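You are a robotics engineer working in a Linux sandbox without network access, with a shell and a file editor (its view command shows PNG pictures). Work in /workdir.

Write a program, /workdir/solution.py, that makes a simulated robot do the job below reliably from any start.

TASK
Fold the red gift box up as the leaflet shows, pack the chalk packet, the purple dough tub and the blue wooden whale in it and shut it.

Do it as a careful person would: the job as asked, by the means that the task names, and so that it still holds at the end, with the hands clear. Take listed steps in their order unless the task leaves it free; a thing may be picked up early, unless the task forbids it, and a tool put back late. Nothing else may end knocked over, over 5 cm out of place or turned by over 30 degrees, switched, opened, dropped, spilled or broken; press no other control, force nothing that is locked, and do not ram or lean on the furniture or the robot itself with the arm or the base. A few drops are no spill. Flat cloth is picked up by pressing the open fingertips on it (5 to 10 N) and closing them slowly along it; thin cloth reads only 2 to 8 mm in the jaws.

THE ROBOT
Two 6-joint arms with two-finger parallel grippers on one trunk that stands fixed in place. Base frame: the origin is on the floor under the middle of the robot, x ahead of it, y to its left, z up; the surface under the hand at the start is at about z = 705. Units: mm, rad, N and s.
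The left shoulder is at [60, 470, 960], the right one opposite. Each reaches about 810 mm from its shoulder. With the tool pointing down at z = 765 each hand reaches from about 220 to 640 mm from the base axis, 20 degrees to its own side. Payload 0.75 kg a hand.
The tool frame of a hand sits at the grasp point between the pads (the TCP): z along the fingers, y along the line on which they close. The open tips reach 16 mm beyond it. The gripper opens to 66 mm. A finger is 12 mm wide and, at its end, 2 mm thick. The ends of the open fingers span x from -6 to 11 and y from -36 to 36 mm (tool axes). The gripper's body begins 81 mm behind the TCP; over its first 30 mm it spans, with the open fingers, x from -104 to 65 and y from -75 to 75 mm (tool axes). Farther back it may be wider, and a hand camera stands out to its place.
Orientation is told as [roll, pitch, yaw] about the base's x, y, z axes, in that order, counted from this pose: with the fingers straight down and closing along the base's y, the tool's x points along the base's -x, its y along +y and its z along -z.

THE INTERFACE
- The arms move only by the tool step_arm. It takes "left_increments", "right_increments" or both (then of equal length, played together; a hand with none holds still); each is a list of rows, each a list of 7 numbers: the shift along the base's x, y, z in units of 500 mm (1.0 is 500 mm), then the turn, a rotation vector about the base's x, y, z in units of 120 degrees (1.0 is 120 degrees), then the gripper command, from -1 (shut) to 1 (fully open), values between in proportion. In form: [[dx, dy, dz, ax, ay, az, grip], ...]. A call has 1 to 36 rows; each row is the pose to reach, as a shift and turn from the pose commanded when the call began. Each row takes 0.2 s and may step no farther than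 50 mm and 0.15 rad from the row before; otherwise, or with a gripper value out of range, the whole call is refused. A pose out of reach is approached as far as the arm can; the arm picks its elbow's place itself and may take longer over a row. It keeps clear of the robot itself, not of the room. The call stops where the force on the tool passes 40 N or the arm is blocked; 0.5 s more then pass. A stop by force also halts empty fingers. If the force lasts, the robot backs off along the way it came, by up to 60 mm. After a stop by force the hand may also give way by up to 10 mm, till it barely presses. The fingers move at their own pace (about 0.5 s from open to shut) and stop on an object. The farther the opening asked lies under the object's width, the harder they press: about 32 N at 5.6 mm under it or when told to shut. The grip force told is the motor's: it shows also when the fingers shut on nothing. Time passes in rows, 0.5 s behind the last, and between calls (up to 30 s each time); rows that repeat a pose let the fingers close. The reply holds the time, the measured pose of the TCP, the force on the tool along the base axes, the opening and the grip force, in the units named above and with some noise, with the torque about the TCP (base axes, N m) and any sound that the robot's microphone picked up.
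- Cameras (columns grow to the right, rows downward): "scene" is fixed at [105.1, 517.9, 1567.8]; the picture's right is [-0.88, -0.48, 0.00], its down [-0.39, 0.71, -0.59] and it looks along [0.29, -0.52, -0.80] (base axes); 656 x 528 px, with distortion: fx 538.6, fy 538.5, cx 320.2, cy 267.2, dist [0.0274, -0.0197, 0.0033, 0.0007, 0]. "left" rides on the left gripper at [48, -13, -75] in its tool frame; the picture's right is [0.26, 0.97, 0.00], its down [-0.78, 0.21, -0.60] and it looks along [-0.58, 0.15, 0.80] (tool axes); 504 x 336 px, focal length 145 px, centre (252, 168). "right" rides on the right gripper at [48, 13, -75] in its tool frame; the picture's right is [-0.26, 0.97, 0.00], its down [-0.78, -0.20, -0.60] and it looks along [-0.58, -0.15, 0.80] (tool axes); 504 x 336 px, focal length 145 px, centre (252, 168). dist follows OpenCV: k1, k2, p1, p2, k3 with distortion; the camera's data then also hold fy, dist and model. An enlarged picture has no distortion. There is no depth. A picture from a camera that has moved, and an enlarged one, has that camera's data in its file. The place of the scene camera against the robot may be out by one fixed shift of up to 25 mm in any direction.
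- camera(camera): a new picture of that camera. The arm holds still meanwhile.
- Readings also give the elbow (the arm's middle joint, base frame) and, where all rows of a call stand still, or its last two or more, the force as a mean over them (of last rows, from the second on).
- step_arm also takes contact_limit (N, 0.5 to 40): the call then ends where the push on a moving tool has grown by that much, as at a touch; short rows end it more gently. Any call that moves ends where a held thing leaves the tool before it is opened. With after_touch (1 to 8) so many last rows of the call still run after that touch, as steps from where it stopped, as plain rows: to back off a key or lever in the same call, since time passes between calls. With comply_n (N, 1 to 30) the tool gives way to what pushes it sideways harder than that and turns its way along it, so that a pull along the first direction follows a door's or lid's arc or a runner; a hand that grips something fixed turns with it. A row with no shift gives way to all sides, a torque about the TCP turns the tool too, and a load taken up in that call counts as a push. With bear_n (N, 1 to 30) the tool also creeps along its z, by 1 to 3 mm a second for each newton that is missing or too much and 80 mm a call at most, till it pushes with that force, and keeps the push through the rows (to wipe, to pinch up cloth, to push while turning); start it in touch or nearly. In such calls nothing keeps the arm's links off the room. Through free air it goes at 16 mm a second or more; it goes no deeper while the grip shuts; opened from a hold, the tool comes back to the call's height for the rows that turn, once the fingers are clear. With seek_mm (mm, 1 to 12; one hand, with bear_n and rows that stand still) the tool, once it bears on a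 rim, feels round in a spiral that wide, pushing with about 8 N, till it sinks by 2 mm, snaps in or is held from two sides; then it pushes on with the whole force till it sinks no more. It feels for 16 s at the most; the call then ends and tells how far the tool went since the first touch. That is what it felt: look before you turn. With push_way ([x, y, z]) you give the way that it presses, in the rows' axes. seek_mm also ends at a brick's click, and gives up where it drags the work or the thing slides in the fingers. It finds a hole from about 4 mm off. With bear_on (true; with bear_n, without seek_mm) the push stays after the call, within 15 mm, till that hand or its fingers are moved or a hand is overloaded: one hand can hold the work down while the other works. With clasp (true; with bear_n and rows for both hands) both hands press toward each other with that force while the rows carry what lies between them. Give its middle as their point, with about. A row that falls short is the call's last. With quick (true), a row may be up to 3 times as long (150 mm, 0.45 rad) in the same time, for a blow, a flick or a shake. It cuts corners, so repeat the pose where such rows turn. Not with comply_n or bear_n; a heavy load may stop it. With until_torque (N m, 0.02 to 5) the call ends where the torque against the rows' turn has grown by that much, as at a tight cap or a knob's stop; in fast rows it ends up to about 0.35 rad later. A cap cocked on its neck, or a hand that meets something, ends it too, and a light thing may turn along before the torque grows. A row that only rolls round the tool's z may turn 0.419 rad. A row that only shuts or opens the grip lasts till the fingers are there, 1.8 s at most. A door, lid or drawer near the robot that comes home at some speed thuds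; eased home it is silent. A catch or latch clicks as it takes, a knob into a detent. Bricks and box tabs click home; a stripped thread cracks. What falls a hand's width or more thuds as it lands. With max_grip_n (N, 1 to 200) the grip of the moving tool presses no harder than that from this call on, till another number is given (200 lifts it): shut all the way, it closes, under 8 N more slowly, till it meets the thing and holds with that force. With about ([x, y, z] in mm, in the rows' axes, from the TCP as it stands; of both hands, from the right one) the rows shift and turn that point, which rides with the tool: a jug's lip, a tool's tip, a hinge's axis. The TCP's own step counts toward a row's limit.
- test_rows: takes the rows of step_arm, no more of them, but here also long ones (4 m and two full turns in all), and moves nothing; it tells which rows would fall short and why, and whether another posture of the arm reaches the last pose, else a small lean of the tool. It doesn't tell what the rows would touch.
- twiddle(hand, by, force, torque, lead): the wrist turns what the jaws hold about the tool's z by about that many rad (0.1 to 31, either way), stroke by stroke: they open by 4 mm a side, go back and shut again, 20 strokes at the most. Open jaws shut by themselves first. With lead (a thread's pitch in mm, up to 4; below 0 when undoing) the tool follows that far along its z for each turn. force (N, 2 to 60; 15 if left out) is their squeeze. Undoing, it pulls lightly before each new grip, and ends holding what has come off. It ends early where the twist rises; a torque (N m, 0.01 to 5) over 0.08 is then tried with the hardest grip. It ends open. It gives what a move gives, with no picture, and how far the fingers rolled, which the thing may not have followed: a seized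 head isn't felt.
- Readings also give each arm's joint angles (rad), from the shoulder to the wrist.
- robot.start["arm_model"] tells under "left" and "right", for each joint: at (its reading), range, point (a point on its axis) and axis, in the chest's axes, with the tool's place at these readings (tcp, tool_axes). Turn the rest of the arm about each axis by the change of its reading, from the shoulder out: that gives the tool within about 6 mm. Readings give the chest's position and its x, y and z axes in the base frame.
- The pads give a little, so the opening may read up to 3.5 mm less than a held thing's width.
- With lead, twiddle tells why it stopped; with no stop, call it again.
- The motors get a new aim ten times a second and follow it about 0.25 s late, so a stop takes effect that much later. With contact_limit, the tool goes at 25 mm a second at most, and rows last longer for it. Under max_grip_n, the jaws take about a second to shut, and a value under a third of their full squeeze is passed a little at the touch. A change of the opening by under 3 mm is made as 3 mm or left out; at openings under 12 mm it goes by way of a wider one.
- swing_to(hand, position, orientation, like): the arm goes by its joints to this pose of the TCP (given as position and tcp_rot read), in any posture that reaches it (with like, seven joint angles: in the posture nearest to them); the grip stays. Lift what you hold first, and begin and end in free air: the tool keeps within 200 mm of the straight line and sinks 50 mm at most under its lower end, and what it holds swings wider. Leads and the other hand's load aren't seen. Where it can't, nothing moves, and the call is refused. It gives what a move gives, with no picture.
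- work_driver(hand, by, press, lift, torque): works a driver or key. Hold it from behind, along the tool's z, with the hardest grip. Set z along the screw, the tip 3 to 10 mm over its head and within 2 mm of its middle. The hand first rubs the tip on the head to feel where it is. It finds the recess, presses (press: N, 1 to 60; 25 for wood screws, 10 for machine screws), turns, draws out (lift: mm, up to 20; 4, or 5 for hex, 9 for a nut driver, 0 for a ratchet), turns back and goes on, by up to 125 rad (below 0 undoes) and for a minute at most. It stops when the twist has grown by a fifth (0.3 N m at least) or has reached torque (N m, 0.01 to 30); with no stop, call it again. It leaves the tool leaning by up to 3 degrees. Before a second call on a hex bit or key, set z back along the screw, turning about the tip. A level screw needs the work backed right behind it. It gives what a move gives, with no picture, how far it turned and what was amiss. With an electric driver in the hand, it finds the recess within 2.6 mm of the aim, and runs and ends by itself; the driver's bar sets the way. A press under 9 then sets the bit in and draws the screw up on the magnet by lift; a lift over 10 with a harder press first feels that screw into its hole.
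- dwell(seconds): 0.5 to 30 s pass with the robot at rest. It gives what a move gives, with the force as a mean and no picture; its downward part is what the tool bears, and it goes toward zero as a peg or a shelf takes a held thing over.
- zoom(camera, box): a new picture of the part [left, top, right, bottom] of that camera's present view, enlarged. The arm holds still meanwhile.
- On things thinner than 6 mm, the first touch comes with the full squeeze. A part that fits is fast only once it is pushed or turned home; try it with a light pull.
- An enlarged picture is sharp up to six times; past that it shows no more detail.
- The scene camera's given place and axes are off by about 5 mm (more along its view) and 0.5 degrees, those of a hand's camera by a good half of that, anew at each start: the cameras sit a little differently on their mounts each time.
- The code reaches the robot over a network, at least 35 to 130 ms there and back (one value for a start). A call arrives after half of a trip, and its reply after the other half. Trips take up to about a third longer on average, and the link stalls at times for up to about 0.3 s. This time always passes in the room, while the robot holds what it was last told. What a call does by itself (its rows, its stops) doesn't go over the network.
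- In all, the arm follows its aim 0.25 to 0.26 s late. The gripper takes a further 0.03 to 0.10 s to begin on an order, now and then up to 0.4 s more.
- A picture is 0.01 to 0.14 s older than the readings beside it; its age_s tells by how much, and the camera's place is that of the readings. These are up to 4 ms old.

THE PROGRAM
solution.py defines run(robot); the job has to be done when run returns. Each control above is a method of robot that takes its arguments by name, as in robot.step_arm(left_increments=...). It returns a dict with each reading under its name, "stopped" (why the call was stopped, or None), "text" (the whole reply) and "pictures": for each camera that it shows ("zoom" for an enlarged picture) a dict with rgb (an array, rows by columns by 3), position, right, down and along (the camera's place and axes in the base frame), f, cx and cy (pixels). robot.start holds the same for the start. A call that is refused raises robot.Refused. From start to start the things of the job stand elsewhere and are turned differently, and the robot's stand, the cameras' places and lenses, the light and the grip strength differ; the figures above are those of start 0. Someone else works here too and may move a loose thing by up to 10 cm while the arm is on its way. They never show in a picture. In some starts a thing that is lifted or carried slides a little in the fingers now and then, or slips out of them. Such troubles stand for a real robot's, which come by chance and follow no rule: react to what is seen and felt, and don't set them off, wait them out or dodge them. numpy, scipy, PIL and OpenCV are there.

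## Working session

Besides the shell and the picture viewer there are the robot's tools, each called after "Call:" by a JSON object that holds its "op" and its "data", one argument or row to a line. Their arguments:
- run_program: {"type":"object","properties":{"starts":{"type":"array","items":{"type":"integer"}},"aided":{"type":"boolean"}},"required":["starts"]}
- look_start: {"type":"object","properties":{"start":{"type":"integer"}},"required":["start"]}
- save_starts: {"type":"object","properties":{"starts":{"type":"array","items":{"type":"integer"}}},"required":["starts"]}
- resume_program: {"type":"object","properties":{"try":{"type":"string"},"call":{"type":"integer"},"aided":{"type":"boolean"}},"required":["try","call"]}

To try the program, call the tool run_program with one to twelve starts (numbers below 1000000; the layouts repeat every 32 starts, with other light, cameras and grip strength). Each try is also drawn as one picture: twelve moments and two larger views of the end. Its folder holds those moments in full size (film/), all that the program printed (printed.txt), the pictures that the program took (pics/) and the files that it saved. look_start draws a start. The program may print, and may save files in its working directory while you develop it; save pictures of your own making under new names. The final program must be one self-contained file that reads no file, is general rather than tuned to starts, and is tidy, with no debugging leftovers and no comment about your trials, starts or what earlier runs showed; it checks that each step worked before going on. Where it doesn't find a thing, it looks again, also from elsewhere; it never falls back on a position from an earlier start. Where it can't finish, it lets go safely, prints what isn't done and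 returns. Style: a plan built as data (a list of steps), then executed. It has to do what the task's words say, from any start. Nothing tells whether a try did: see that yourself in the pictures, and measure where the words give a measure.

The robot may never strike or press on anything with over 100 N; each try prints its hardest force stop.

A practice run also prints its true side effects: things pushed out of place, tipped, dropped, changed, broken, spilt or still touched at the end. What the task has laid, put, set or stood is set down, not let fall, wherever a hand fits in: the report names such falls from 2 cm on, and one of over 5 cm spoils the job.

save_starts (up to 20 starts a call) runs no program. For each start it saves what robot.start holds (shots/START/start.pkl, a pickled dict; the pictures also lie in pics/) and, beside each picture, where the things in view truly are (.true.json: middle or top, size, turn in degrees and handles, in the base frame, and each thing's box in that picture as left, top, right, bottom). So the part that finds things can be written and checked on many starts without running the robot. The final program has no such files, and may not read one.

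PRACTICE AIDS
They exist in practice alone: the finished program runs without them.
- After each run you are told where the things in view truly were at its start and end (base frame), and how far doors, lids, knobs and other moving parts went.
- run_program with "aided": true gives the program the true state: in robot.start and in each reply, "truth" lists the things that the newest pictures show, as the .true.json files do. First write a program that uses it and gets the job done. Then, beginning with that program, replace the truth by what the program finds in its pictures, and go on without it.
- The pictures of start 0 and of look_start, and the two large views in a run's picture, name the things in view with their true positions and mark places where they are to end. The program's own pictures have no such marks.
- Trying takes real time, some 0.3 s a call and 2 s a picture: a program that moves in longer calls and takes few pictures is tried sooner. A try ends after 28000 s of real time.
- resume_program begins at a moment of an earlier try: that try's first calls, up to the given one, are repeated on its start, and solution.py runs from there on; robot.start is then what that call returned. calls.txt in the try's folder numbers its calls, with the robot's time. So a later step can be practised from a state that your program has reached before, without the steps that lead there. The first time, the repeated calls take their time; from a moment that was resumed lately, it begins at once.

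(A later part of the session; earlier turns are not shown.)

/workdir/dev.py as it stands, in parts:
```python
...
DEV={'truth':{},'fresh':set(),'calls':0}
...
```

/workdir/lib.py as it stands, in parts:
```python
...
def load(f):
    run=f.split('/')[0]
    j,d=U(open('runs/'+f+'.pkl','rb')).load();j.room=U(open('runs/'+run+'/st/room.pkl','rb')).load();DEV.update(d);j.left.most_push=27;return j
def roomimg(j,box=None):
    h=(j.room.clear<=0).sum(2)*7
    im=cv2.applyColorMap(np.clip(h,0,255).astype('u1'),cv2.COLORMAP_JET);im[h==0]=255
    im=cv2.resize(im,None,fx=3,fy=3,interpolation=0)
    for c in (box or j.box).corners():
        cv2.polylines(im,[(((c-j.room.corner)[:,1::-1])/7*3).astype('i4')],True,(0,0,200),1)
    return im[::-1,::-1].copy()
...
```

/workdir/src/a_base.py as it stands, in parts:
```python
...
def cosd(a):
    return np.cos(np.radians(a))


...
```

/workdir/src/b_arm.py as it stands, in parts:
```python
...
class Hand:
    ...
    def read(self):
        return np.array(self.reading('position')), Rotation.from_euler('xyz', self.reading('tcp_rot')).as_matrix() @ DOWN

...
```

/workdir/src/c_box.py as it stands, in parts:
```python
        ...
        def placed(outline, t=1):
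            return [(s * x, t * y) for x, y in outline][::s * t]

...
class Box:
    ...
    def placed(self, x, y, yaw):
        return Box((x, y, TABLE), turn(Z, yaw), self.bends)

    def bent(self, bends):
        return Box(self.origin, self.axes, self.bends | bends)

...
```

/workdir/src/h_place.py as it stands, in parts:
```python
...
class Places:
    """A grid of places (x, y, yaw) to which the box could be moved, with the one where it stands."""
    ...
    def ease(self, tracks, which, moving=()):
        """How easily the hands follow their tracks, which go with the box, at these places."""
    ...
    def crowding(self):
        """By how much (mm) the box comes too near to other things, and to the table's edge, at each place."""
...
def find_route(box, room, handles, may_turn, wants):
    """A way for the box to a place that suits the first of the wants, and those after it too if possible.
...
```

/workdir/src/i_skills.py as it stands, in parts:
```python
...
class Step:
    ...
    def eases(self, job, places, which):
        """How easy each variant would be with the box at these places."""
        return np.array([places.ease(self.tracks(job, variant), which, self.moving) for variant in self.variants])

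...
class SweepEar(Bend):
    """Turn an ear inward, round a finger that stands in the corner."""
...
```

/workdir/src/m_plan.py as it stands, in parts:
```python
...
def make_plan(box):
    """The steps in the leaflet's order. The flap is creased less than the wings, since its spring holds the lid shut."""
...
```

```bash
cd /workdir; cut -c1-230 runs/162_start330/log.txt; cat src/h_place.py
```

```text
  S 34 0.92  323,357/-158 [10  3 -1] 
  f 62 pdt 260 (array([336., -38.]), 0) (array([-10.,  -0.,  15.]), 98, 0)
  f 65 pdt 200 (array([334., -37.]), 0) (array([-8., -1., 15.]), 98, 0)
  f 65 cp 125 (array([249., -58.]), 103) (array([-7., -2., 10.]), 103, 0)
  f 65 pdt 125 (array([334., -37.]), 0) (array([-8., -1., 15.]), 98, 0)
  f 65 bww 125 (array([420., -42.]), 90) (array([-9.,  0., 10.]), 90, 0)
== mark 66 0 fold the left side t101
 move [ 324.  358. -158.] [ 344.  378. -158.] 2
  l 69 0.99  325,355/-158 [11  1  0] 
  S 78 0.98  339,371/-158 [9 3 0] 
 try 1 ease 1.1 0.0 60.0
  l 81 0.99  339,373/-158 [9 5 0] 
  S 95 0.95  336,370/-157 [9 2 0] ls=24/26 lfe=2/-0 lbe=-1/0 
  S 98 0.98  336,375/-157 [ 9  8 -2] ls=23/26 lbe=1/0 
 try 1 ease 0.9 24.0 160.0
  l 101 1.00  336,374/-157 [9 7 1] 
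  S 115 0.95  334,373/-157 [8 3 0] ls=83/82 lfe=-1/0 lbe=-6/0 
 try 1 ease 0.9 83.0 160.0
  l 118 0.98  334,375/-157 [9 5 0] lbe=-8/0 
  S 130 0.92  325,373/-158 [ 8  2 -1] ls=84/86 lfe=-9/-8 lbe=-10/-8 
 try 1 ease 0.6 84.0 160.0
  l 133 0.90  326,373/-158 [9 3 0] 
  S 145 0.86  313,369/-157 [ 9  3 -1] ls=88/88 lfe=-15/-14 lbe=-17/-14 
== mark 145 1 fold the right side t356
 move [ 314.  369. -158.] [374. 609. 157.] 13
  l 148 0.88  314,370/-157 [9 4 0] 
  S 161 0.91  375,606/158 [11  3 -1] 
 try 1 ease -0.0 0.0 60.0
  l 164 0.99  373,603/157 [9 0 0] 
  call 171 step_arm row 1 the held thing left the tool; C=M 
  S 180 0.97  376,603/157 [6 3 0] rs=22/25 rfe=3/0 rbe=0/0 
  S 183 0.98  380,604/157 [9 4 1] 
 try 1 ease 0.5 22.0 88.0
  l 186 1.00  380,601/157 [9 1 0] 
  S 199 0.97  376,602/157 [6 3 0] rs=58/57 rfe=0/0 rbe=-1/0 
  S 202 1.00  379,603/157 [9 4 1] 
 try 1 ease 1.0 58.0 160.0
  l 205 1.00  378,600/156 [8 0 0] 
  call 210 step_arm row 3 the held thing left the tool; C=M 
  S 218 0.98  385,599/156 [ 6  3 -1] rs=89/89 rfe=2/-14 rbe=0/-14 
== mark 218 2 fold the left front ear t539
 move [386. 600. 156.] [326. 520. 186.] 5
  l 221 0.99  388,595/156 [ 8 -1  0] rfe=4/-14 rbe=0/-14 
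  S 232 0.99  365,578/171 [ 7  3 -1] rfe=4/-14 rbe=2/-14 
 move [365. 578. 171.] [325. 538. 186.] 3
  l 235 0.88  366,579/171 [ 9  4 -1] rbe=2/-14 
  S 247 0.98  325,537/-173 [ 8  3 -1] rfe=6/-14 rbe=5/-14 
 try 1 ease 1.3
  l 250 0.99  324,539/-173 [7 5 0] rfe=6/-14 rbe=5/-14 
  S 267 0.90  326,525/-174 [4 0 0] rfe=2/-14 rbe=6/-14 ls=86/73 lfe=72/72 
  S 270 0.92  326,526/-175 [4 1 0] rfe=2/-14 lfe=68/72 
== mark 270 3 fold the right front ear t613
 move [ 327.  526. -175.] [347. 546. 155.] 3
  l 273 0.97  329,528/-174 [7 3 0] rbe=6/-14 
  S 285 0.90  353,545/155 [11  3 -1] rfe=2/-14 rbe=6/-14 
 try 1 ease 1.6
  l 288 0.91  348,544/154 [ 7  1 -1] rfe=2/-14 rbe=6/-14 
  off 296 0 0.76 []  z706 t0
  S 301 0.84  334,540/158 [ 3  3 -1] rs=75/74 rfe=77/77 rbe=6/-14 
== mark 301 4 fold the left back ear t664
 try -1 ease 1.8
  l 304 0.98  342,542/158 [11  5  1] rbe=6/-14 
  S 317 0.85  348,550/160 [9 4 0] rbe=10/-14 ls=71/72 lbe=73/73 
== mark 317 5 fold the right back ear t692
 move [349. 550. 160.] [349. 390. 190.] 9
  l 320 0.99  347,552/160 [9 5 1] 
  S 332 0.94  326,531/174 [8 3 0] rbe=11/-14 
 move [327. 531. 175.] [327. 491. 190.] 3
  l 335 0.98  327,532/174 [8 4 1] 
  S 349 0.94  325,493/-170 [8 3 0] rbe=11/-14 
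 ROOM there is no place where the hands can do it
 MISHAP 349 there is no place where the hands can do it g66.1,66.1
  S 352 0.94  325,493/-170 [ 8  3 -1] rbe=12/-14 
 ROOM there is no place where the hands can do it
 MISHAP 352 there is no place where the hands can do it g66.1,66.1
  S 355 0.95  325,493/-170 [ 8  3 -1] rbe=13/-14 
 ROOM there is no place where the hands can do it
 MISHAP 355 there is no place where the hands can do it g66.1,66.1
  S 358 0.94  325,493/-170 [8 3 0] rbe=15/-14 
 ROOM there is no place where the hands can do it
 MISHAP 358 there is no place where the hands can do it g66.1,66.1
  S 361 0.94  325,493/-170 [8 3 0] rbe=16/-14 
 ROOM there is no place where the hands can do it
 MISHAP 361 there is no place where the hands can do it g66.1,66.1
  S 364 0.94  325,492/-170 [9 3 0] rbe=17/-14 lfe=67/72 
FAILED there is no place where the hands can do it
lbe=73 lfe=72 ls=71 rbe=-14 rfe=76 rs=74 @317,490,707 y-170 t0
 MISHAP 364 None g66.1,66.1
# ---------------------------------------------------------------- where the box must stand for a step

def both_sides(points):
    return np.array([(x, side * y, z) for x, y, z in points for side in (1, -1)], float)


# Points on the outside of an open hand, in tool axes.
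FINGERS = both_sides([(2, 36, 16), (15, 55, -30), (-15, 55, -30)])
BODY = both_sides([(0, 62, -55), (18, 76, -72), (-18, 76, -72), (0, 76, -98), (0, 30, -72), (64, 28, -71), (64, 28, -93),
                   (-75, 24, -95), (-115, 24, -95), (-115, 24, -135), (35, 35, -200), (-35, 35, -200)])


def on_hand(points, p, r):
    return p[..., None, :] + points @ np.swapaxes(r, -1, -2)


def is_clear(room, pose):
    """Whether an open hand has room at a pose, as far as is known."""
    return room is None or room.clearance(on_hand(np.vstack([FINGERS, BODY]), *pose[:2])).min() > 15


def stacked(poses):
    return np.array([pose[0] for pose in poses]), np.array([pose[1] for pose in poses])


def ease_of(hand, room, p, r):
    """How easily a hand follows paths that run along the last axis: 0 is at the limit of its reach or room, 1 is at ease."""
    on_table = np.where(p[..., 2] < TABLE + 30, np.minimum(p[..., 0] - room.front, room.LEFT - p[..., 1]), np.inf).min(-1)
    clear = room.clearance(on_hand(np.vstack([FINGERS, BODY]), p, r)).min((-1, -2))
    return np.min([hand.arm.margins(p, r) / 0.2, clear / 25, on_table / 20], 0)


class Places:
    """A grid of places (x, y, yaw) to which the box could be moved, with the one where it stands."""

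    STRIDE = np.array([20, 20, 15])
    EFFORT = np.array([1, 1, 3])    # of one stride each way

    def __init__(self, box, room, may_turn):
        self.box, self.room = box, room
        here = np.array([*box.origin[:2], box.yaw])
        low = np.minimum(np.ceil(((230, -60) - here[:2]) / self.STRIDE[:2]), 0).astype(int)
        high = np.maximum(((600, 620) - here[:2]) // self.STRIDE[:2], 0).astype(int)
        grid = np.mgrid[low[0]:high[0] + 1, low[1]:high[1] + 1, :24 if may_turn else 1]
        self.shape = grid.shape[1:]
        self.all = here + grid.reshape(3, -1).T * self.STRIDE
        self.here = np.ravel_multi_index((*-low, 0), self.shape)
        self.turns = Rotation.from_euler('z', self.all[:, 2:] - box.yaw, degrees=True).as_matrix()

    def carried(self, points, which):
        """Where points that go with the box would be at these places."""
        origins = np.c_[self.all[which, :2], np.full(len(which), self.box.origin[2])]
        return (points - self.box.origin) @ np.swapaxes(self.turns[which], 1, 2) + origins[:, None]

    def seen_from(self, points, which):
        """Where fixed points would be against the box as it stands, were it at these places."""
        origins = np.c_[self.all[which, :2], np.full(len(which), self.box.origin[2])]
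        return (points - origins[:, None]) @ self.turns[which] + self.box.origin

    def ease(self, tracks, which, moving=()):
        """How easily the hands follow their tracks, which go with the box, at these places."""
        eases = []
        for hand, poses in tracks.items():
            p, r = stacked(poses[:-1:max(1, len(poses) // 5)] + poses[-1:])
            eases.append(np.minimum(ease_of(hand, self.room, self.carried(p, which), self.turns[which, None] @ r),
                                    self.box.distance(on_hand(BODY, p, r), moving).min() / 8))
        return np.min(eases, 0)

    def crowding(self):
        """By how much (mm) the box comes too near to other things, and to the table's edge, at each place."""
        which, frames = np.arange(len(self.all)), self.box.frames()
        outline = np.vstack(self.box.corners() + [SAMPLES[name][0][4::12] @ frames[name][0].T + frames[name][1] for name in PANELS])
        middles = self.carried(np.array([self.box.origin, self.box.at(0, 90)]), which)
        corners = self.carried(self.box.corners(['floor'])[0], which)
        return np.maximum(0, [32 - self.room.clearance(self.carried(outline, which)).min(1),
                              np.maximum(self.room.front + 85 - middles[..., 0].min(1),
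                                         (self.room.front + 10 - corners[..., 0].min(1)) / 4)])

    def costs(self, toll):
        """The cost of the cheapest way to each place, given the toll for passing each."""
        lengths = np.linalg.norm(np.moveaxis(np.mgrid[-1:2, -1:2, -1:2], 0, -1) * self.EFFORT, axis=-1)
        cost = np.full(self.shape, np.inf)
        cost.flat[self.here] = 0
        for _ in range(60):
            fenced = np.pad(cost, ((1, 1), (1, 1), (0, 0)), constant_values=np.inf)
            nearest = grey_erosion(fenced, structure=-lengths, mode='wrap')[1:-1, 1:-1]
            cost = np.minimum(cost, nearest + toll.reshape(self.shape))
        return cost.ravel()

    def route(self, cost, to):
        """The cheapest way from here to a place, as a list of places."""
        route = [to]
        while route[0] != self.here:
            apart = self.all - self.all[route[0]]
            apart = np.c_[apart[:, :2], wrap(apart[:, 2])] / self.STRIDE
            near = np.flatnonzero((np.abs(apart).max(1) < 1.5) & (cost < cost[route[0]]))
            route.insert(0, near[np.argmin(cost[near] + np.linalg.norm(apart[near] * self.EFFORT, axis=1))])
        return route


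def find_route(box, room, handles, may_turn, wants):
    """A way for the box to a place that suits the first of the wants, and those after it too if possible.

    The handles are the ways to take hold of it; each want rates places."""
    places = Places(box, room, may_turn)
    near, over = places.crowding()
    crowding = near / 8 + over / 3
    toll = np.where((near <= max(17, near[places.here])) & (over <= max(70, over[places.here])), crowding, np.inf)
    which = np.flatnonzero(np.isfinite(toll))
    held = np.max([places.ease(tracks, which) for tracks in handles], 0)
    toll[which] += np.where(held > min(0.3, held[which == places.here][0] - 0.1), 3 * np.maximum(0, 1 - held), np.inf)
    cost = places.costs(toll)
    which = np.flatnonzero(np.isfinite(cost))
    worth, lasting = -cost[which] / 60 - crowding[which] / 4, 1.0
    for index, want in enumerate(wants):
        ease = want(places, which).max(0)
        if index == 0:
            worth += 12 * np.minimum(ease, 0.6) + 3 * np.minimum(ease, 1.3)
        else:
            lasting = np.minimum(lasting, np.clip(ease - 0.4, 0, 0.8))
            worth += 0.5 * lasting
        keep = np.argsort(-worth)[:500]
        which, worth, lasting = which[keep], worth[keep], np.broadcast_to(lasting, ease.shape)[keep]
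    return places.all[places.route(cost, which[0])]
```

```bash
cd /workdir; ls runs/162_start330/st; sed -n 1,200p src/i_skills.py
```

```text
145.pkl
218.pkl
270.pkl
301.pkl
317.pkl
66.pkl
room.pkl
# ---------------------------------------------------------------- the steps of folding

class Step:
    """A step of the plan. It has several variants; for each, tracks gives the poses of the hands that it needs."""

    variants, tries, moving = (1, -1), 4, ()

    def tracks(self, job, variant):
        return {job.left: self.poses(job.box, variant)}

    def eases(self, job, places, which):
        """How easy each variant would be with the box at these places."""
        return np.array([places.ease(self.tracks(job, variant), which, self.moving) for variant in self.variants])

    def will_do(self, job):
        """Whether the work can go on although the last try has not quite got there."""
        return False


class Bend(Step):
    """A step that is done once a panel is seen to stay at its goal."""

    def __init__(self, panel, goal, slack=10):
        self.panel, self.goal, self.slack = panel, goal, slack
        self.name = f'fold the {panel}'

    def bend(self, box):
        return box.bends[self.panel]

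    def done(self, job):
        return self.bend(job.box) >= self.goal

    def will_do(self, job):
        return self.bend(job.box) >= self.goal - self.slack


def plant(hand, pose, grip, aside=np.zeros(3)):
    """Set the fingertips down on the card."""
    if hand.fly(raised(shifted(pose, aside), 68), raised(pose, 8), within=1.2):
        raise Failed('the hand met something on its way down')
    hand.play([raised(pose, h) for h in (5, 3, 1.5, 0.5, 0, 0, 0, 0)], [0, 0, 0, 0, 0, 5, 11, 14], max_grip_n=grip)


def bear(hand, poses, force, **options):
    """Run through the poses while pressing the card to the table."""
    force = min(force, hand.most_push)
    stopped = hand.play(poses, force - 3, bear_n=force, push_way=[0, 0, -1], **options)
    if stopped and force > PIN:
        hand.most_push = force - 2      # with this arm's friction, so hard a push trips the force stop
    return stopped


def lift_off(job, ways):
    """Take the left hand off the card, by one way out after another, till the box is seen to stay on the table."""
    hand = job.left
    for way in ways:
        hand.move(*way, swivel=0.12)
        hand.move(raised(hand.goal, 70))
        cam, hanging = hand.view(), Box(job.box.origin + 50 * Z, job.box.axes, job.box.bends)
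        share = fit_box(job.box, cam, [6, 6, 2, 0.3, 0.3, 2], job.doubts)[2]
        if share > 0.75 or share > 0.35 and misfit(job.box, cam) < misfit(hanging, cam):
            return


def let_spring_back(job, section, overhang=False):
    """Ease the jaws open round a flap and lift them off it. From under an overhang they back out inward."""
    hand = job.left
    e, h, roll = section.inner_tip(hand)
    gaps = np.linspace(hand.gap, OPEN, 2 + int((OPEN - hand.gap) / 9))
    rolls = np.linspace(roll, max(roll - 15, 15), len(gaps))
    hand.play([jaws(section.pose(e, h + 3, *at), told) for *at, told in
               zip([roll, roll, *rolls, rolls[-1]], [gaps[0], gaps[0], *gaps, OPEN], [hand.goal[2]] * 3 + [*gaps])])
    # The card may cling to a fingertip that is near the crease. Rolling the hand back pries it off.
    ways = [[(e, h + 5, min(roll + 20, rolls[-1])), (e - 1, h + 7 - roll * 1.1, roll)] for roll in (3, -15, -25)]
    if overhang or e < -14:
        ways.insert(0, [(e, h + 23, rolls[-1]), (e - 24, h + 30, rolls[-1])] if overhang else [(e, h + 3, rolls[-1])])
    lift_off(job, [[section.pose(*at, OPEN) for at in way] for way in ways])


class Crease(Bend):
    """One finger pins the card beside a crease while the other lifts the flap, a little farther with each stroke."""

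    tries = 9

    def __init__(self, panel, goal, flap, most, inmost, slack=10, hold=30):
        super().__init__(panel, goal, slack)
        self.flap, self.most, self.inmost, self.hold = flap, most, inmost, hold
        self.grips, self.extra_strokes = cycle((9, 10.5, 8)), 0

    def done(self, job):
        return super().done(job) or self.extra_strokes >= 2 and self.will_do(job)

    def course(self, box):
        return self.flap.course(max(0.0, self.bend(box)) + (self.panel == 'front wall'), self.most, self.inmost)

    def poses(self, box, flip):
        section, (anchor, course) = box.section(self.panel, flip), self.course(box)
        gap = self.flap.jaw_gap(*course[0], anchor)
        closing = np.linspace(OPEN, gap, 3 + int(max(0, OPEN - gap) / 8))
        poses = [jaws(section.pose(anchor, CARD, SQUARE, max(gap, told)), told) for told in closing]
        for bend, roll in course[:1] * 2 + course + course[-1:] * 2:
            gap = max(CARD, self.flap.jaw_gap(bend, roll, anchor))
            poses.append(jaws(section.pose(anchor, CARD, roll, gap), max(0, gap - 8)))
        return poses

    def tracks(self, job, flip):
        """The coming stroke, and the last one."""
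        return {job.left: self.poses(job.box, flip)[::4] + self.poses(job.box.bent({self.panel: self.goal - 15}), flip)[-1:]}

    def lift_by_edge(self, hand, section, anchor, course):
        """A low flap hangs on the pad by friction alone. Too light a grip drops it, and too hard a one drags the pinning finger."""
        rolls, gaps = [roll for _, roll in course], [self.flap.jaw_gap(*at, anchor) for at in course]
        pose = section.pose(anchor, CARD, rolls[0], OPEN)
        plant(hand, pose, next(self.grips), 14 * section.out)
        bear(hand, [pose] * 3, PIN)
        e, _, roll = section.inner_tip(hand)
        trim = rolls[0] - roll
        closing = np.arange(OPEN, gaps[0] + min(0, anchor - e) - 13, -3.3)
        bear(hand, [jaws(section.pose(anchor, CARD, rolls[0] + trim, max(gaps[0] + anchor - e, told)), told)
                    for told in (OPEN, *closing, closing[-1])], PIN)
        if hand.squeeze > 2:
            rows = [(2, rolls[0], gaps[0]), (4, rolls[0], gaps[0]), *zip(np.linspace(5, 8, len(course)), rolls, gaps)]
            bear(hand, [jaws(section.pose(anchor - pull, CARD, roll, gap), gap - 10)
                        for pull, roll, gap in np.add(rows + rows[-1:], (0, trim, hand.gap - gaps[0]))], PIN)

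    def perform(self, job, flip):
        hand = job.left
        job.look_before(hand, self.poses(job.box, flip)[0])
        section, (anchor, course) = job.box.section(self.panel, flip), self.course(job.box)
        first, peak = course[0][0], course[-1][0]
        self.extra_strokes += self.will_do(job)
        if peak - course[-1][1] < SLIDES and first < 30:
            self.lift_by_edge(hand, section, anchor, course)
        else:
            poses, grip = self.poses(job.box, flip), 11 if peak > 120 else 8
            plant(hand, poses[0], grip, 14 * section.out)
            bear(hand, poses, 1.9 * grip)
        if peak >= self.most:
            job.session.call('dwell', seconds=self.hold)
        job.expect({self.panel: max(first, set_after(peak))}, 15)
        for name in (name for name, panel in PANELS.items() if panel[0] == self.panel):
            if name.endswith('ear') and peak > 135:     # on a side that far over, the floor splays the ears
                job.expect({name: -12}, 15)
            else:
                job.expect({name: job.box.bends[name]}, 8)
        let_spring_back(job, section, self.panel == 'front wall' and peak > 65)


class RaiseTop(Bend):
    """The outer finger slides under the inner wall, pinches the narrow wall top by its far crease, and rolls it up.

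    The first strokes only start the crease. The last ones go on past square, and hold it there."""

    tries, FIRST, LAST, ANCHOR = 8, 3, 1, -18
    # How far that fingertip has come in since the pinch, and its height over the pinning one.
    ARC = np.array([(0, -2.2), (0.7, -1.9), (1.2, -0.7), (2, 0.6), (3, 1.9), (4.3, 3.1), (5.8, 4), (7.3, 4.5), (9, 4.6)])

    def __init__(self, panel, goal):
        super().__init__(panel, goal)
        self.strokes = 0

    def bend(self, box):
        """A picture hardly tells this bend from the next one, so the two are taken together."""
        return box.bends['wall top'] + box.bends['inner wall']

    def done(self, job):
        return self.strokes >= self.FIRST + self.LAST and super().done(job)

    def rolling(self, section, gap):
        tips = between_rows(self.ARC, 2) * (-1, 1) + (gap, 0)
        rows = [(self.ANCHOR - 4, min(24, heading(tip)), np.linalg.norm(tip)) for tip in tips]
        if self.strokes >= self.FIRST:
            rows += [*np.linspace(rows[-1], (-8, FULL_ROLL, 4), 12)[1:]]
        return [jaws(section.pose(e, CARD, roll, gap), 0) for e, roll, gap in rows]

    def poses(self, box, flip):
        section = box.section('wall top', flip)
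        under = zip([SQUARE, SQUARE, 0, 4, 8, 10, 10, 8, 5, 2, -2, -5], [OPEN, OPEN, *np.linspace(62, 29, 10)])
        rolling = self.rolling(section, 25)
        return [section.pose(self.ANCHOR, CARD, *at) for at in under] + [rolling[0], rolling[-1]]

    def perform(self, job, flip):
        hand = job.left
        job.look_before(hand, self.poses(job.box, flip)[0])
        section, (*under, pinch, _) = job.box.section('wall top', flip), self.poses(job.box, flip)
        edge = 7 * cosd(job.box.bends['wall top']) + 50.5 * cosd(self.bend(job.box))
        plant(hand, under[0], 12, np.clip(edge - 25, -8, 18) * section.out)
        if not bear(hand, under + [jaws(pinch, told) for told in (25, 21, 17, 13, 0, 0, 0)], PIN) and hand.gap > 13:
            poses = self.rolling(section, hand.gap)
            bear(hand, poses[:1] * 2 + poses[:4], 26, max_grip_n=14)
            if not bear(hand, poses[4:] + poses[-1:] * 2, 26, max_grip_n=25):
                self.strokes += 1
                if self.strokes > self.FIRST:
                    job.session.call('dwell', seconds=30)
        job.expect({'wall top': min(job.box.bends['wall top'] + 18, 55)}, 15)
        let_spring_back(job, section)
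        job.lock({'inner wall': job.box.bends['inner wall']})


class SweepEar(Bend):
```

View /workdir/runs/162_start330/film.png

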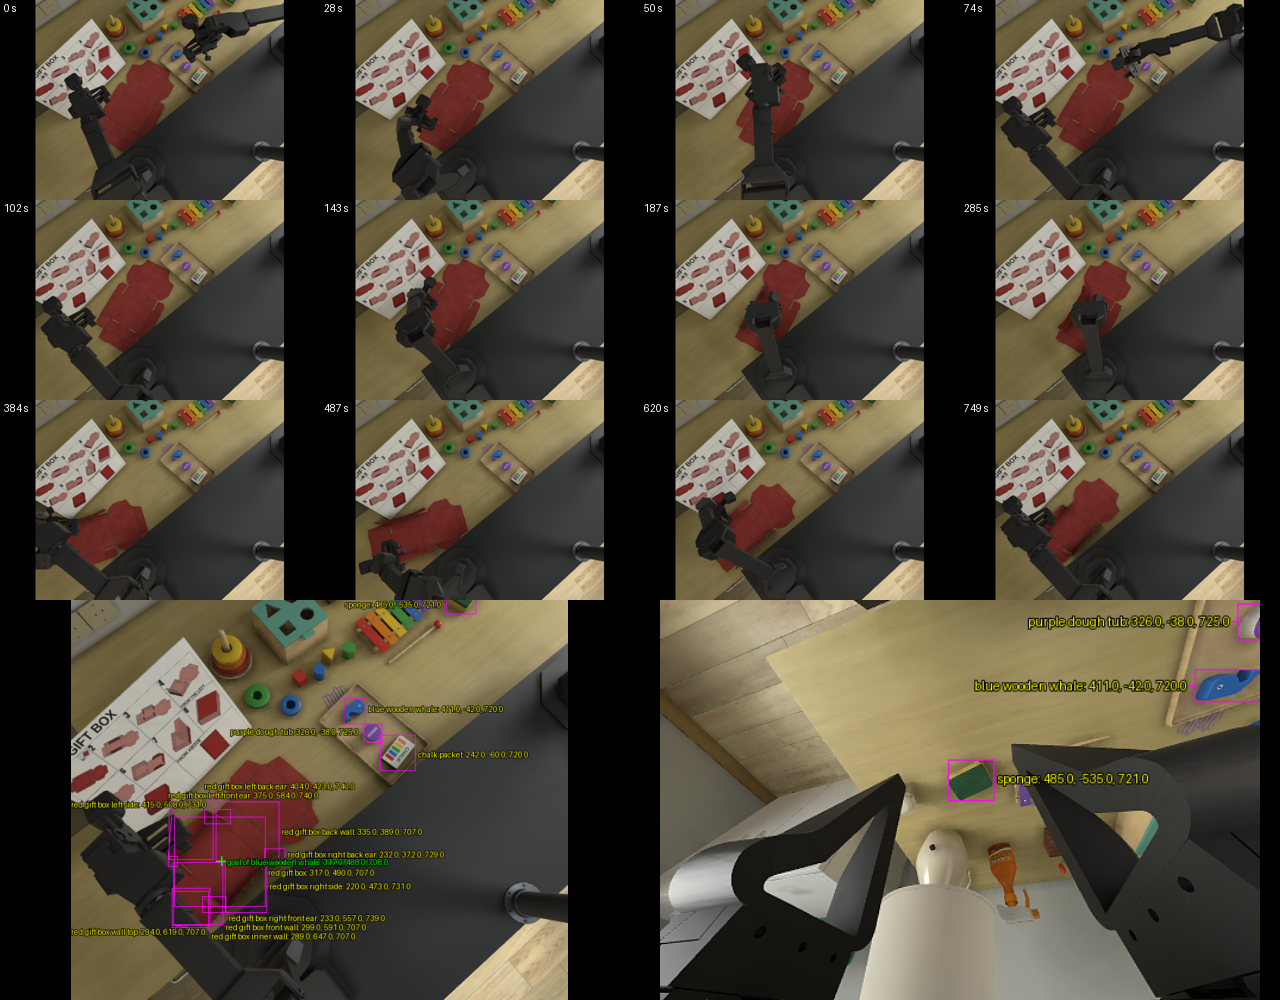

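```bash
cd /workdir; sed -n 200,260p src/i_skills.py; cat > t330.py <<'E'
exec(open('lib.py').read())
j=load('162_start330/st/317')
plan=make_plan(j.box) if 'plan' not in DEV else DEV['plan']
step=SweepEar('right back ear',58)
for pl in [(349,550,160),(327,531,175),(325,493,-170)]:
    j.box=j.box.placed(*pl)
    places=Places(j.box,j.room,True)
    near,over=places.crowding()
    which=np.arange(len(places.all))
    ok=(near<=17)&(over<=70)
    w=np.flatnonzero(ok)
    e=step.eases(j,places,w).max(0)
    handles=j.handles(j.box)
    held=np.max([places.ease({j.left:[p]},w) for p in handles],0)
    print(pl,'here',step.eases(j,places,[places.here])[:,0],near[places.here],over[places.here],'n ok',len(w),'good',(e>0.3).sum())
    for i in np.argsort(-np.minimum(e,held))[:14]: print('   ',places.all[w[i]].round(),'e %.2f held %.2f near %.0f over %.0f'%(e[i],held[i],near[w[i]],over[w[i]]))
    r=find_route(j.box,j.room,[{j.left:[p]} for p in handles],True,[partial(step.eases,j)])
    print(r.round().tolist())
cv2.imwrite('o.png',roomimg(j))
E
python3 t330.py
```

```text
class SweepEar(Bend):
    """Turn an ear inward, round a finger that stands in the corner."""

    grip, push, hold, back_to, rest = 12, 19, 0.5, 7, 72

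    def poses(self, box, flip):
        return ear_poses(box, self.panel, flip)

    def stroke(self, hand, poses):
        return hand.path([poses[0], poses[0], *poses, (None, None, poses[-1][2] - 4), (None,)], swivel=0.08)

    def perform(self, job, flip):
        hand, side = job.left, PANELS[self.panel][0]
        job.look_before(hand, self.poses(job.box, flip)[0])
        poses = self.poses(job.box, flip)
        plant(hand, poses[0], self.grip)
        bear(hand, self.stroke(hand, poses), self.push)
        job.session.call('dwell', seconds=self.hold)
        job.expect({self.panel: self.rest}, 20)
        job.expect({side: job.box.bends[side]}, 7)
        poses = [shifted(pose, hand.pose()[0] - poses[-1][0] + 4 * Z) for pose in poses]
        lift_off(job, [poses[-1:] * 2 + poses[:self.back_to - 1:-1], poses[self.back_to::-1]])


class TuckEar(SweepEar):
    """Draw a back ear on past square, so that the back wall will rise behind it."""

    grip, push, hold, back_to, rest = 30, 16, 30, 2, 92

    def poses(self, box, flip):
        return tuck_poses(box, self.panel, flip)

    def stroke(self, hand, poses):
        return poses[:1] * 2 + poses + poses[-1:] * 2


def front_bends(wall, top, inner, rest):
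    """The bends of the front wall and the two panels on it, and of the sides and ears that it takes in."""
    return ({name: rest for name in PANELS if name.endswith(('side', 'front ear'))}
            | {'front wall': wall, 'wall top': top, 'inner wall': inner})


class RollIn(Step):
    """While one hand pins the lid, the other pushes the front wall up to the ears and folds its inner wall down over them.

    Then it draws the two tabs into the floor, and presses them home from above."""

    name, tries = 'roll the front wall over the ears and click it home', 8
    # The flip, how far back the lid is pinned, and the lean of the hand that does so.
    variants = [(flip, *pin) for flip in (1, -1) for pin in ((170, 10), (210, 30), (255, 50))]
    # How much of the push the outer finger gives, its tip's height, the roll and the gap.
    RAISE = [(1, 36, 0, OPEN), (1, 40, -18, OPEN), (1, 42, -35, OPEN)]
    FOLD = [(1, 42, -35, 42), (0.8, 41, -22, 38), (0.5, 40, -8, 35), (0.25, 36, 3, 32), (0.1, 30, 8, 28), (0, 24, 8, 24)]
    # The inner fingertip's height, the roll and the gap. The finger rises, which helps the tabs over the floor.
    SQUEEZE = [(22, 6, 22), (26, 3, 16), (28, 1, 12)]
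    STATES = [front_bends(*bends) for bends in ((89.5, 85, 95, 89.5), (86, 80, 62, 89), (55, 52, 68, 83), (51, 48, 42, 82))]

    def __init__(self):
        self.doubled, self.presses = False, 0

    def sprung(self, box):
(349, 550, 160) here [-1.5 -1.4] 3.3462066650390625 0.0 n ok 261 good 147
    [329. 250. 370.] e 2.47 held 2.10 near 11 over 0
    [329. 250. 355.] e 2.08 held 2.11 near 16 over 0
    [329. 270. 355.] e 1.91 held 2.01 near 6 over 0
    [329. 270. 370.] e 2.42 held 1.89 near 11 over 0
    [329. 290. 355.] e 1.90 held 1.85 near 6 over 0
    [329. 290. 370.] e 2.40 held 1.85 near 11 over 0
    [329. 310. 355.] e 1.79 held 1.80 near 6 over 0
    [329. 310. 370.] e 2.25 held 1.65 near 11 over 0
    [329. 330. 355.] e 1.65 held 1.61 near 6 over 0
    [329. 350. 355.] e 1.64 held 1.60 near 6 over 0
    [329. 330. 370.] e 2.11 held 1.60 near 11 over 0
    [329. 350. 370.] e 1.92 held 1.51 near 11 over 0
    [329. 370. 355.] e 1.43 held 1.43 near 6 over 0
    [329. 370. 370.] e 1.90 held 1.38 near 11 over 0
[[349.0, 550.0, 160.0], [329.0, 530.0, 175.0], [329.0, 510.0, 175.0], [329.0, 490.0, 175.0], [329.0, 470.0, 175.0], [329.0, 450.0, 175.0], [349.0, 430.0, 190.0]]
(327, 531, 175) here [-1.6 -1.6] 4.465366363525391 0.0 n ok 279 good 146
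    [327. 251. 370.] e 2.47 held 2.15 near 13 over 0
    [327. 251. 355.] e 2.14 held 2.18 near 15 over 0
    [327. 271. 355.] e 1.98 held 2.06 near 8 over 0
    [327. 271. 370.] e 2.47 held 1.96 near 13 over 0
    [327. 291. 355.] e 1.98 held 1.92 near 8 over 0
    [327. 291. 370.] e 2.47 held 1.92 near 13 over 0
    [327. 311. 355.] e 1.84 held 1.86 near 8 over 0
    [327. 311. 370.] e 2.31 held 1.71 near 13 over 0
    [327. 331. 355.] e 1.72 held 1.67 near 8 over 0
    [327. 351. 355.] e 1.71 held 1.67 near 8 over 0
    [327. 331. 370.] e 2.17 held 1.67 near 13 over 0
    [327. 351. 370.] e 1.99 held 1.56 near 13 over 0
    [327. 371. 355.] e 1.49 held 1.48 near 8 over 0
    [347. 251. 355.] e 1.49 held 1.46 near 16 over 0
[[327.0, 531.0, 175.0], [327.0, 511.0, 175.0], [327.0, 491.0, 175.0], [327.0, 471.0, 175.0], [327.0, 451.0, 175.0], [327.0, 431.0, 175.0], [327.0, 411.0, 175.0], [347.0, 391.0, 190.0]]
(325, 493, -170) here [-3.1 -0.8] 11.601152420043945 0.0 n ok 290 good 146
    [325. 253.  10.] e 2.47 held 2.19 near 15 over 0
    [325. 253.  -5.] e 2.18 held 2.25 near 13 over 0
    [325. 273.  -5.] e 2.05 held 2.11 near 10 over 0
    [325. 273.  10.] e 2.47 held 2.02 near 15 over 0
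    [325. 293.  -5.] e 2.05 held 2.00 near 10 over 0
    [325. 293.  10.] e 2.47 held 1.98 near 15 over 0
    [325. 313.  -5.] e 1.88 held 1.89 near 10 over 0
    [325. 313.  10.] e 2.36 held 1.78 near 15 over 0
    [325. 333.  -5.] e 1.79 held 1.74 near 10 over 0
    [325. 353.  -5.] e 1.76 held 1.74 near 10 over 0
    [325. 333.  10.] e 2.22 held 1.74 near 15 over 0
    [325. 353.  10.] e 2.05 held 1.60 near 15 over 0
    [325. 373.  -5.] e 1.56 held 1.53 near 10 over 0
    [325. 373.  10.] e 2.04 held 1.52 near 15 over 0
[[325.0, 493.0, -170.0], [325.0, 473.0, -170.0], [325.0, 453.0, -170.0], [325.0, 433.0, -170.0], [325.0, 413.0, -170.0], [345.0, 393.0, -170.0]]
```

```bash
cd /workdir; grep -n "def ear_poses" -B3 -A32 src/*.py | cut -d- -f3- ; cat > t330.py <<'E'
exec(open('lib.py').read())
j=load('162_start330/st/317')
step=SweepEar('right back ear',58)
print({k:round(v) for k,v in j.box.bends.items()}, j.room.front)
for ear in (11,-14):
  for pl in [(325,493,-170)]:
    j.box=j.box.placed(*pl).bent({'right back ear':ear})
    places=Places(j.box,j.room,True)
    near,over=places.crowding()
    ok=(near<=25)&(over<=70)&(cosd(0)*np.cos(np.radians(places.all[:,2]))<0)
    w=np.flatnonzero(ok)
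    e=step.eases(j,places,w)
    handles=j.handles(j.box)
    held=np.max([places.ease({j.left:[p]},w) for p in handles],0)
    print(pl,ear,'here',step.eases(j,places,[places.here])[:,0],near[places.here],over[places.here],'n ok',len(w),'good',(e.max(0)>0.3).sum())
    for i in np.argsort(-e.max(0))[:20]: print('   ',places.all[w[i]].round(),'e',e[:,i].round(2),'held %.2f near %.0f over %.0f'%(held[i],near[w[i]],over[w[i]]))
    r=find_route(j.box,j.room,[{j.left:[p]} for p in handles],True,[partial(step.eases,j)])
    print(r.round().tolist())
E
python3 t330.py
```

```text
        return anchor, course


src/f_fold.py:54:def ear_poses(box, name, flip, most=140):
    """One finger stands inside the corner, where it backs the side, and the other sweeps the ear round against it."""
    side, _, out, _ = PANELS[name]
    inward, ahead = -box.axes @ PANELS[side][2], box.axes @ out
    anchor = np.array([17.0, -30.0])
    foot = box.at(PANELS[side][1][0], PANELS[name][1][1], CARD) + anchor[0] * inward + anchor[1] * ahead
    splay, swings = min(0, box.bends[name]) - 10, np.arange(25, 75)
    corners = anchor + (OPEN + 4) * np.c_[-sind(swings), cosd(swings)] + 19 * np.c_[cosd(swings), sind(swings)]
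    clear = corners @ (-cosd(splay), sind(splay)) > 50 * cosd(box.bends[side]) + 4
    first = swings[np.argmax(clear)] if clear.any() else swings[-1]
    tips = [anchor + OPEN * np.array([-sind(first), cosd(first)])]
    for bend in np.linspace(0, most, 15):
        radius = 28 + 4 * bend / 140
        tips.append(radius * np.array([sind(bend), cosd(bend)]) + CARD / 2 * np.array([-cosd(bend), sind(bend)]))
    return [Section(foot, unit(u * inward + v * ahead), box.axes[:, 2], flip).pose(0, 0, 3.5, min(OPEN, math.hypot(u, v)))
            for u, v in tips - anchor]


def tuck_poses(box, name, flip, most=121):
    """One finger stands on the back wall, and the other draws the ear in toward it."""
    side, _, out, _ = PANELS[name]
    inward, ahead = -box.axes @ PANELS[side][2], box.axes @ out
    anchor = np.array([72.0, 25.0])
    foot = box.at(PANELS[side][1][0], PANELS[name][1][1], CARD) + anchor[0] * inward + anchor[1] * ahead
    tips = [40 * np.array([sind(bend), cosd(bend)]) for bend in np.linspace(22, most, 14)]
    return [Section(foot, unit(u * inward + v * ahead), box.axes[:, 2], flip).pose(0, 0, 5, math.hypot(u, v))
            for u, v in tips - anchor]

{'floor': 0, 'front wall': 0, 'wall top': 0, 'inner wall': 0, 'back wall': 0, 'lid': 0, 'lid flap': 0, 'right side': 75, 'right front ear': 77, 'right back ear': 10, 'right lid wing': 0, 'left side': 71, 'left front ear': 68, 'left back ear': 73, 'left lid wing': 0} 179.37996264308282
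(325, 493, -170) 11 here [-3.1 -0.8] 11.601152420043945 0.0 n ok 126 good 31
    [ 385.  393. -170.] e [-6.7  1.8] held -0.30 near 17 over 0
    [ 385.  413. -170.] e [-6.2  1.8] held -0.30 near 17 over 0
    [ 385.  373. -170.] e [-7.   1.8] held -0.30 near 23 over 0
    [ 385.  433. -170.] e [-5.8  1.8] held -0.30 near 18 over 0
    [ 385.  453. -170.] e [-5.3  1.7] held -0.30 near 25 over 0
    [ 345.  373. -155.] e [-1.   1.1] held 0.64 near 20 over 0
    [ 365.  493. -170.] e [-4.2  1. ] held -0.89 near 12 over 0
    [ 365.  453. -170.] e [-5.3  1. ] held -0.88 near 5 over 0
    [ 365.  393. -170.] e [-6.8  1. ] held -0.49 near 0 over 0
    [ 365.  413. -170.] e [-6.3  1. ] held -0.64 near 0 over 0
    [ 365.  373. -170.] e [-7.2  1. ] held -0.48 near 16 over 0
    [ 365.  473. -170.] e [-4.7  1. ] held -0.89 near 9 over 0
    [ 365.  533. -170.] e [-3.1  1. ] held -1.16 near 17 over 0
    [ 365.  573. -170.] e [-2.3  1. ] held -1.16 near 23 over 0
    [ 365.  513. -170.] e [-3.6  1. ] held -1.00 near 16 over 0
    [ 365.  553. -170.] e [-2.7  1. ] held -1.16 near 20 over 0
    [ 365.  433. -170.] e [-5.8  1. ] held -0.68 near 1 over 0
    [385. 493. 175.] e [-2.3  1. ] held -0.45 near 11 over 0
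    [385. 473. 175.] e [-2.8  1. ] held -0.45 near 11 over 0
    [385. 573. 175.] e [-0.7  1. ] held -0.45 near 14 over 0
[[325.0, 493.0, -170.0], [325.0, 473.0, -170.0], [325.0, 453.0, -170.0], [325.0, 433.0, -170.0], [325.0, 413.0, -170.0], [345.0, 393.0, -170.0]]
(325, 493, -170) -14 here [-3.1 -0.9] 11.601152420043945 0.0 n ok 111 good 30
    [ 385.  413. -170.] e [-6.2  1.8] held -0.30 near 17 over 0
    [ 385.  433. -170.] e [-5.8  1.8] held -0.30 near 18 over 0
    [ 385.  373. -170.] e [-7.   1.8] held -0.30 near 23 over 0
    [ 385.  393. -170.] e [-6.7  1.8] held -0.30 near 17 over 0
    [ 385.  453. -170.] e [-5.3  1.7] held -0.30 near 25 over 0
    [ 345.  373. -155.] e [-9.2  0.9] held 0.64 near 20 over 0
    [ 365.  373. -170.] e [-7.2  0.9] held -0.48 near 16 over 0
    [ 365.  393. -170.] e [-6.8  0.9] held -0.49 near 0 over 0
    [ 365.  433. -170.] e [-5.8  0.9] held -0.68 near 1 over 0
    [ 365.  413. -170.] e [-6.3  0.9] held -0.64 near 0 over 0
    [ 365.  513. -170.] e [-3.6  0.9] held -1.00 near 16 over 0
    [ 365.  473. -170.] e [-4.7  0.9] held -0.89 near 9 over 0
    [ 365.  453. -170.] e [-5.3  0.9] held -0.88 near 5 over 0
    [ 365.  493. -170.] e [-4.2  0.9] held -0.89 near 12 over 0
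    [ 365.  553. -170.] e [-2.7  0.9] held -1.16 near 20 over 0
    [ 365.  573. -170.] e [-2.3  0.9] held -1.16 near 23 over 0
    [ 365.  533. -170.] e [-3.1  0.9] held -1.16 near 17 over 0
    [385. 393. 175.] e [-4.7  0.8] held -0.45 near 8 over 0
    [385. 373. 175.] e [-5.2  0.8] held -0.45 near 23 over 0
    [385. 573. 175.] e [-0.7  0.8] held -0.45 near 14 over 0
[[325.0, 493.0, -170.0], [325.0, 473.0, -170.0], [325.0, 453.0, -170.0], [325.0, 433.0, -170.0], [325.0, 413.0, -170.0], [345.0, 393.0, -170.0]]
```

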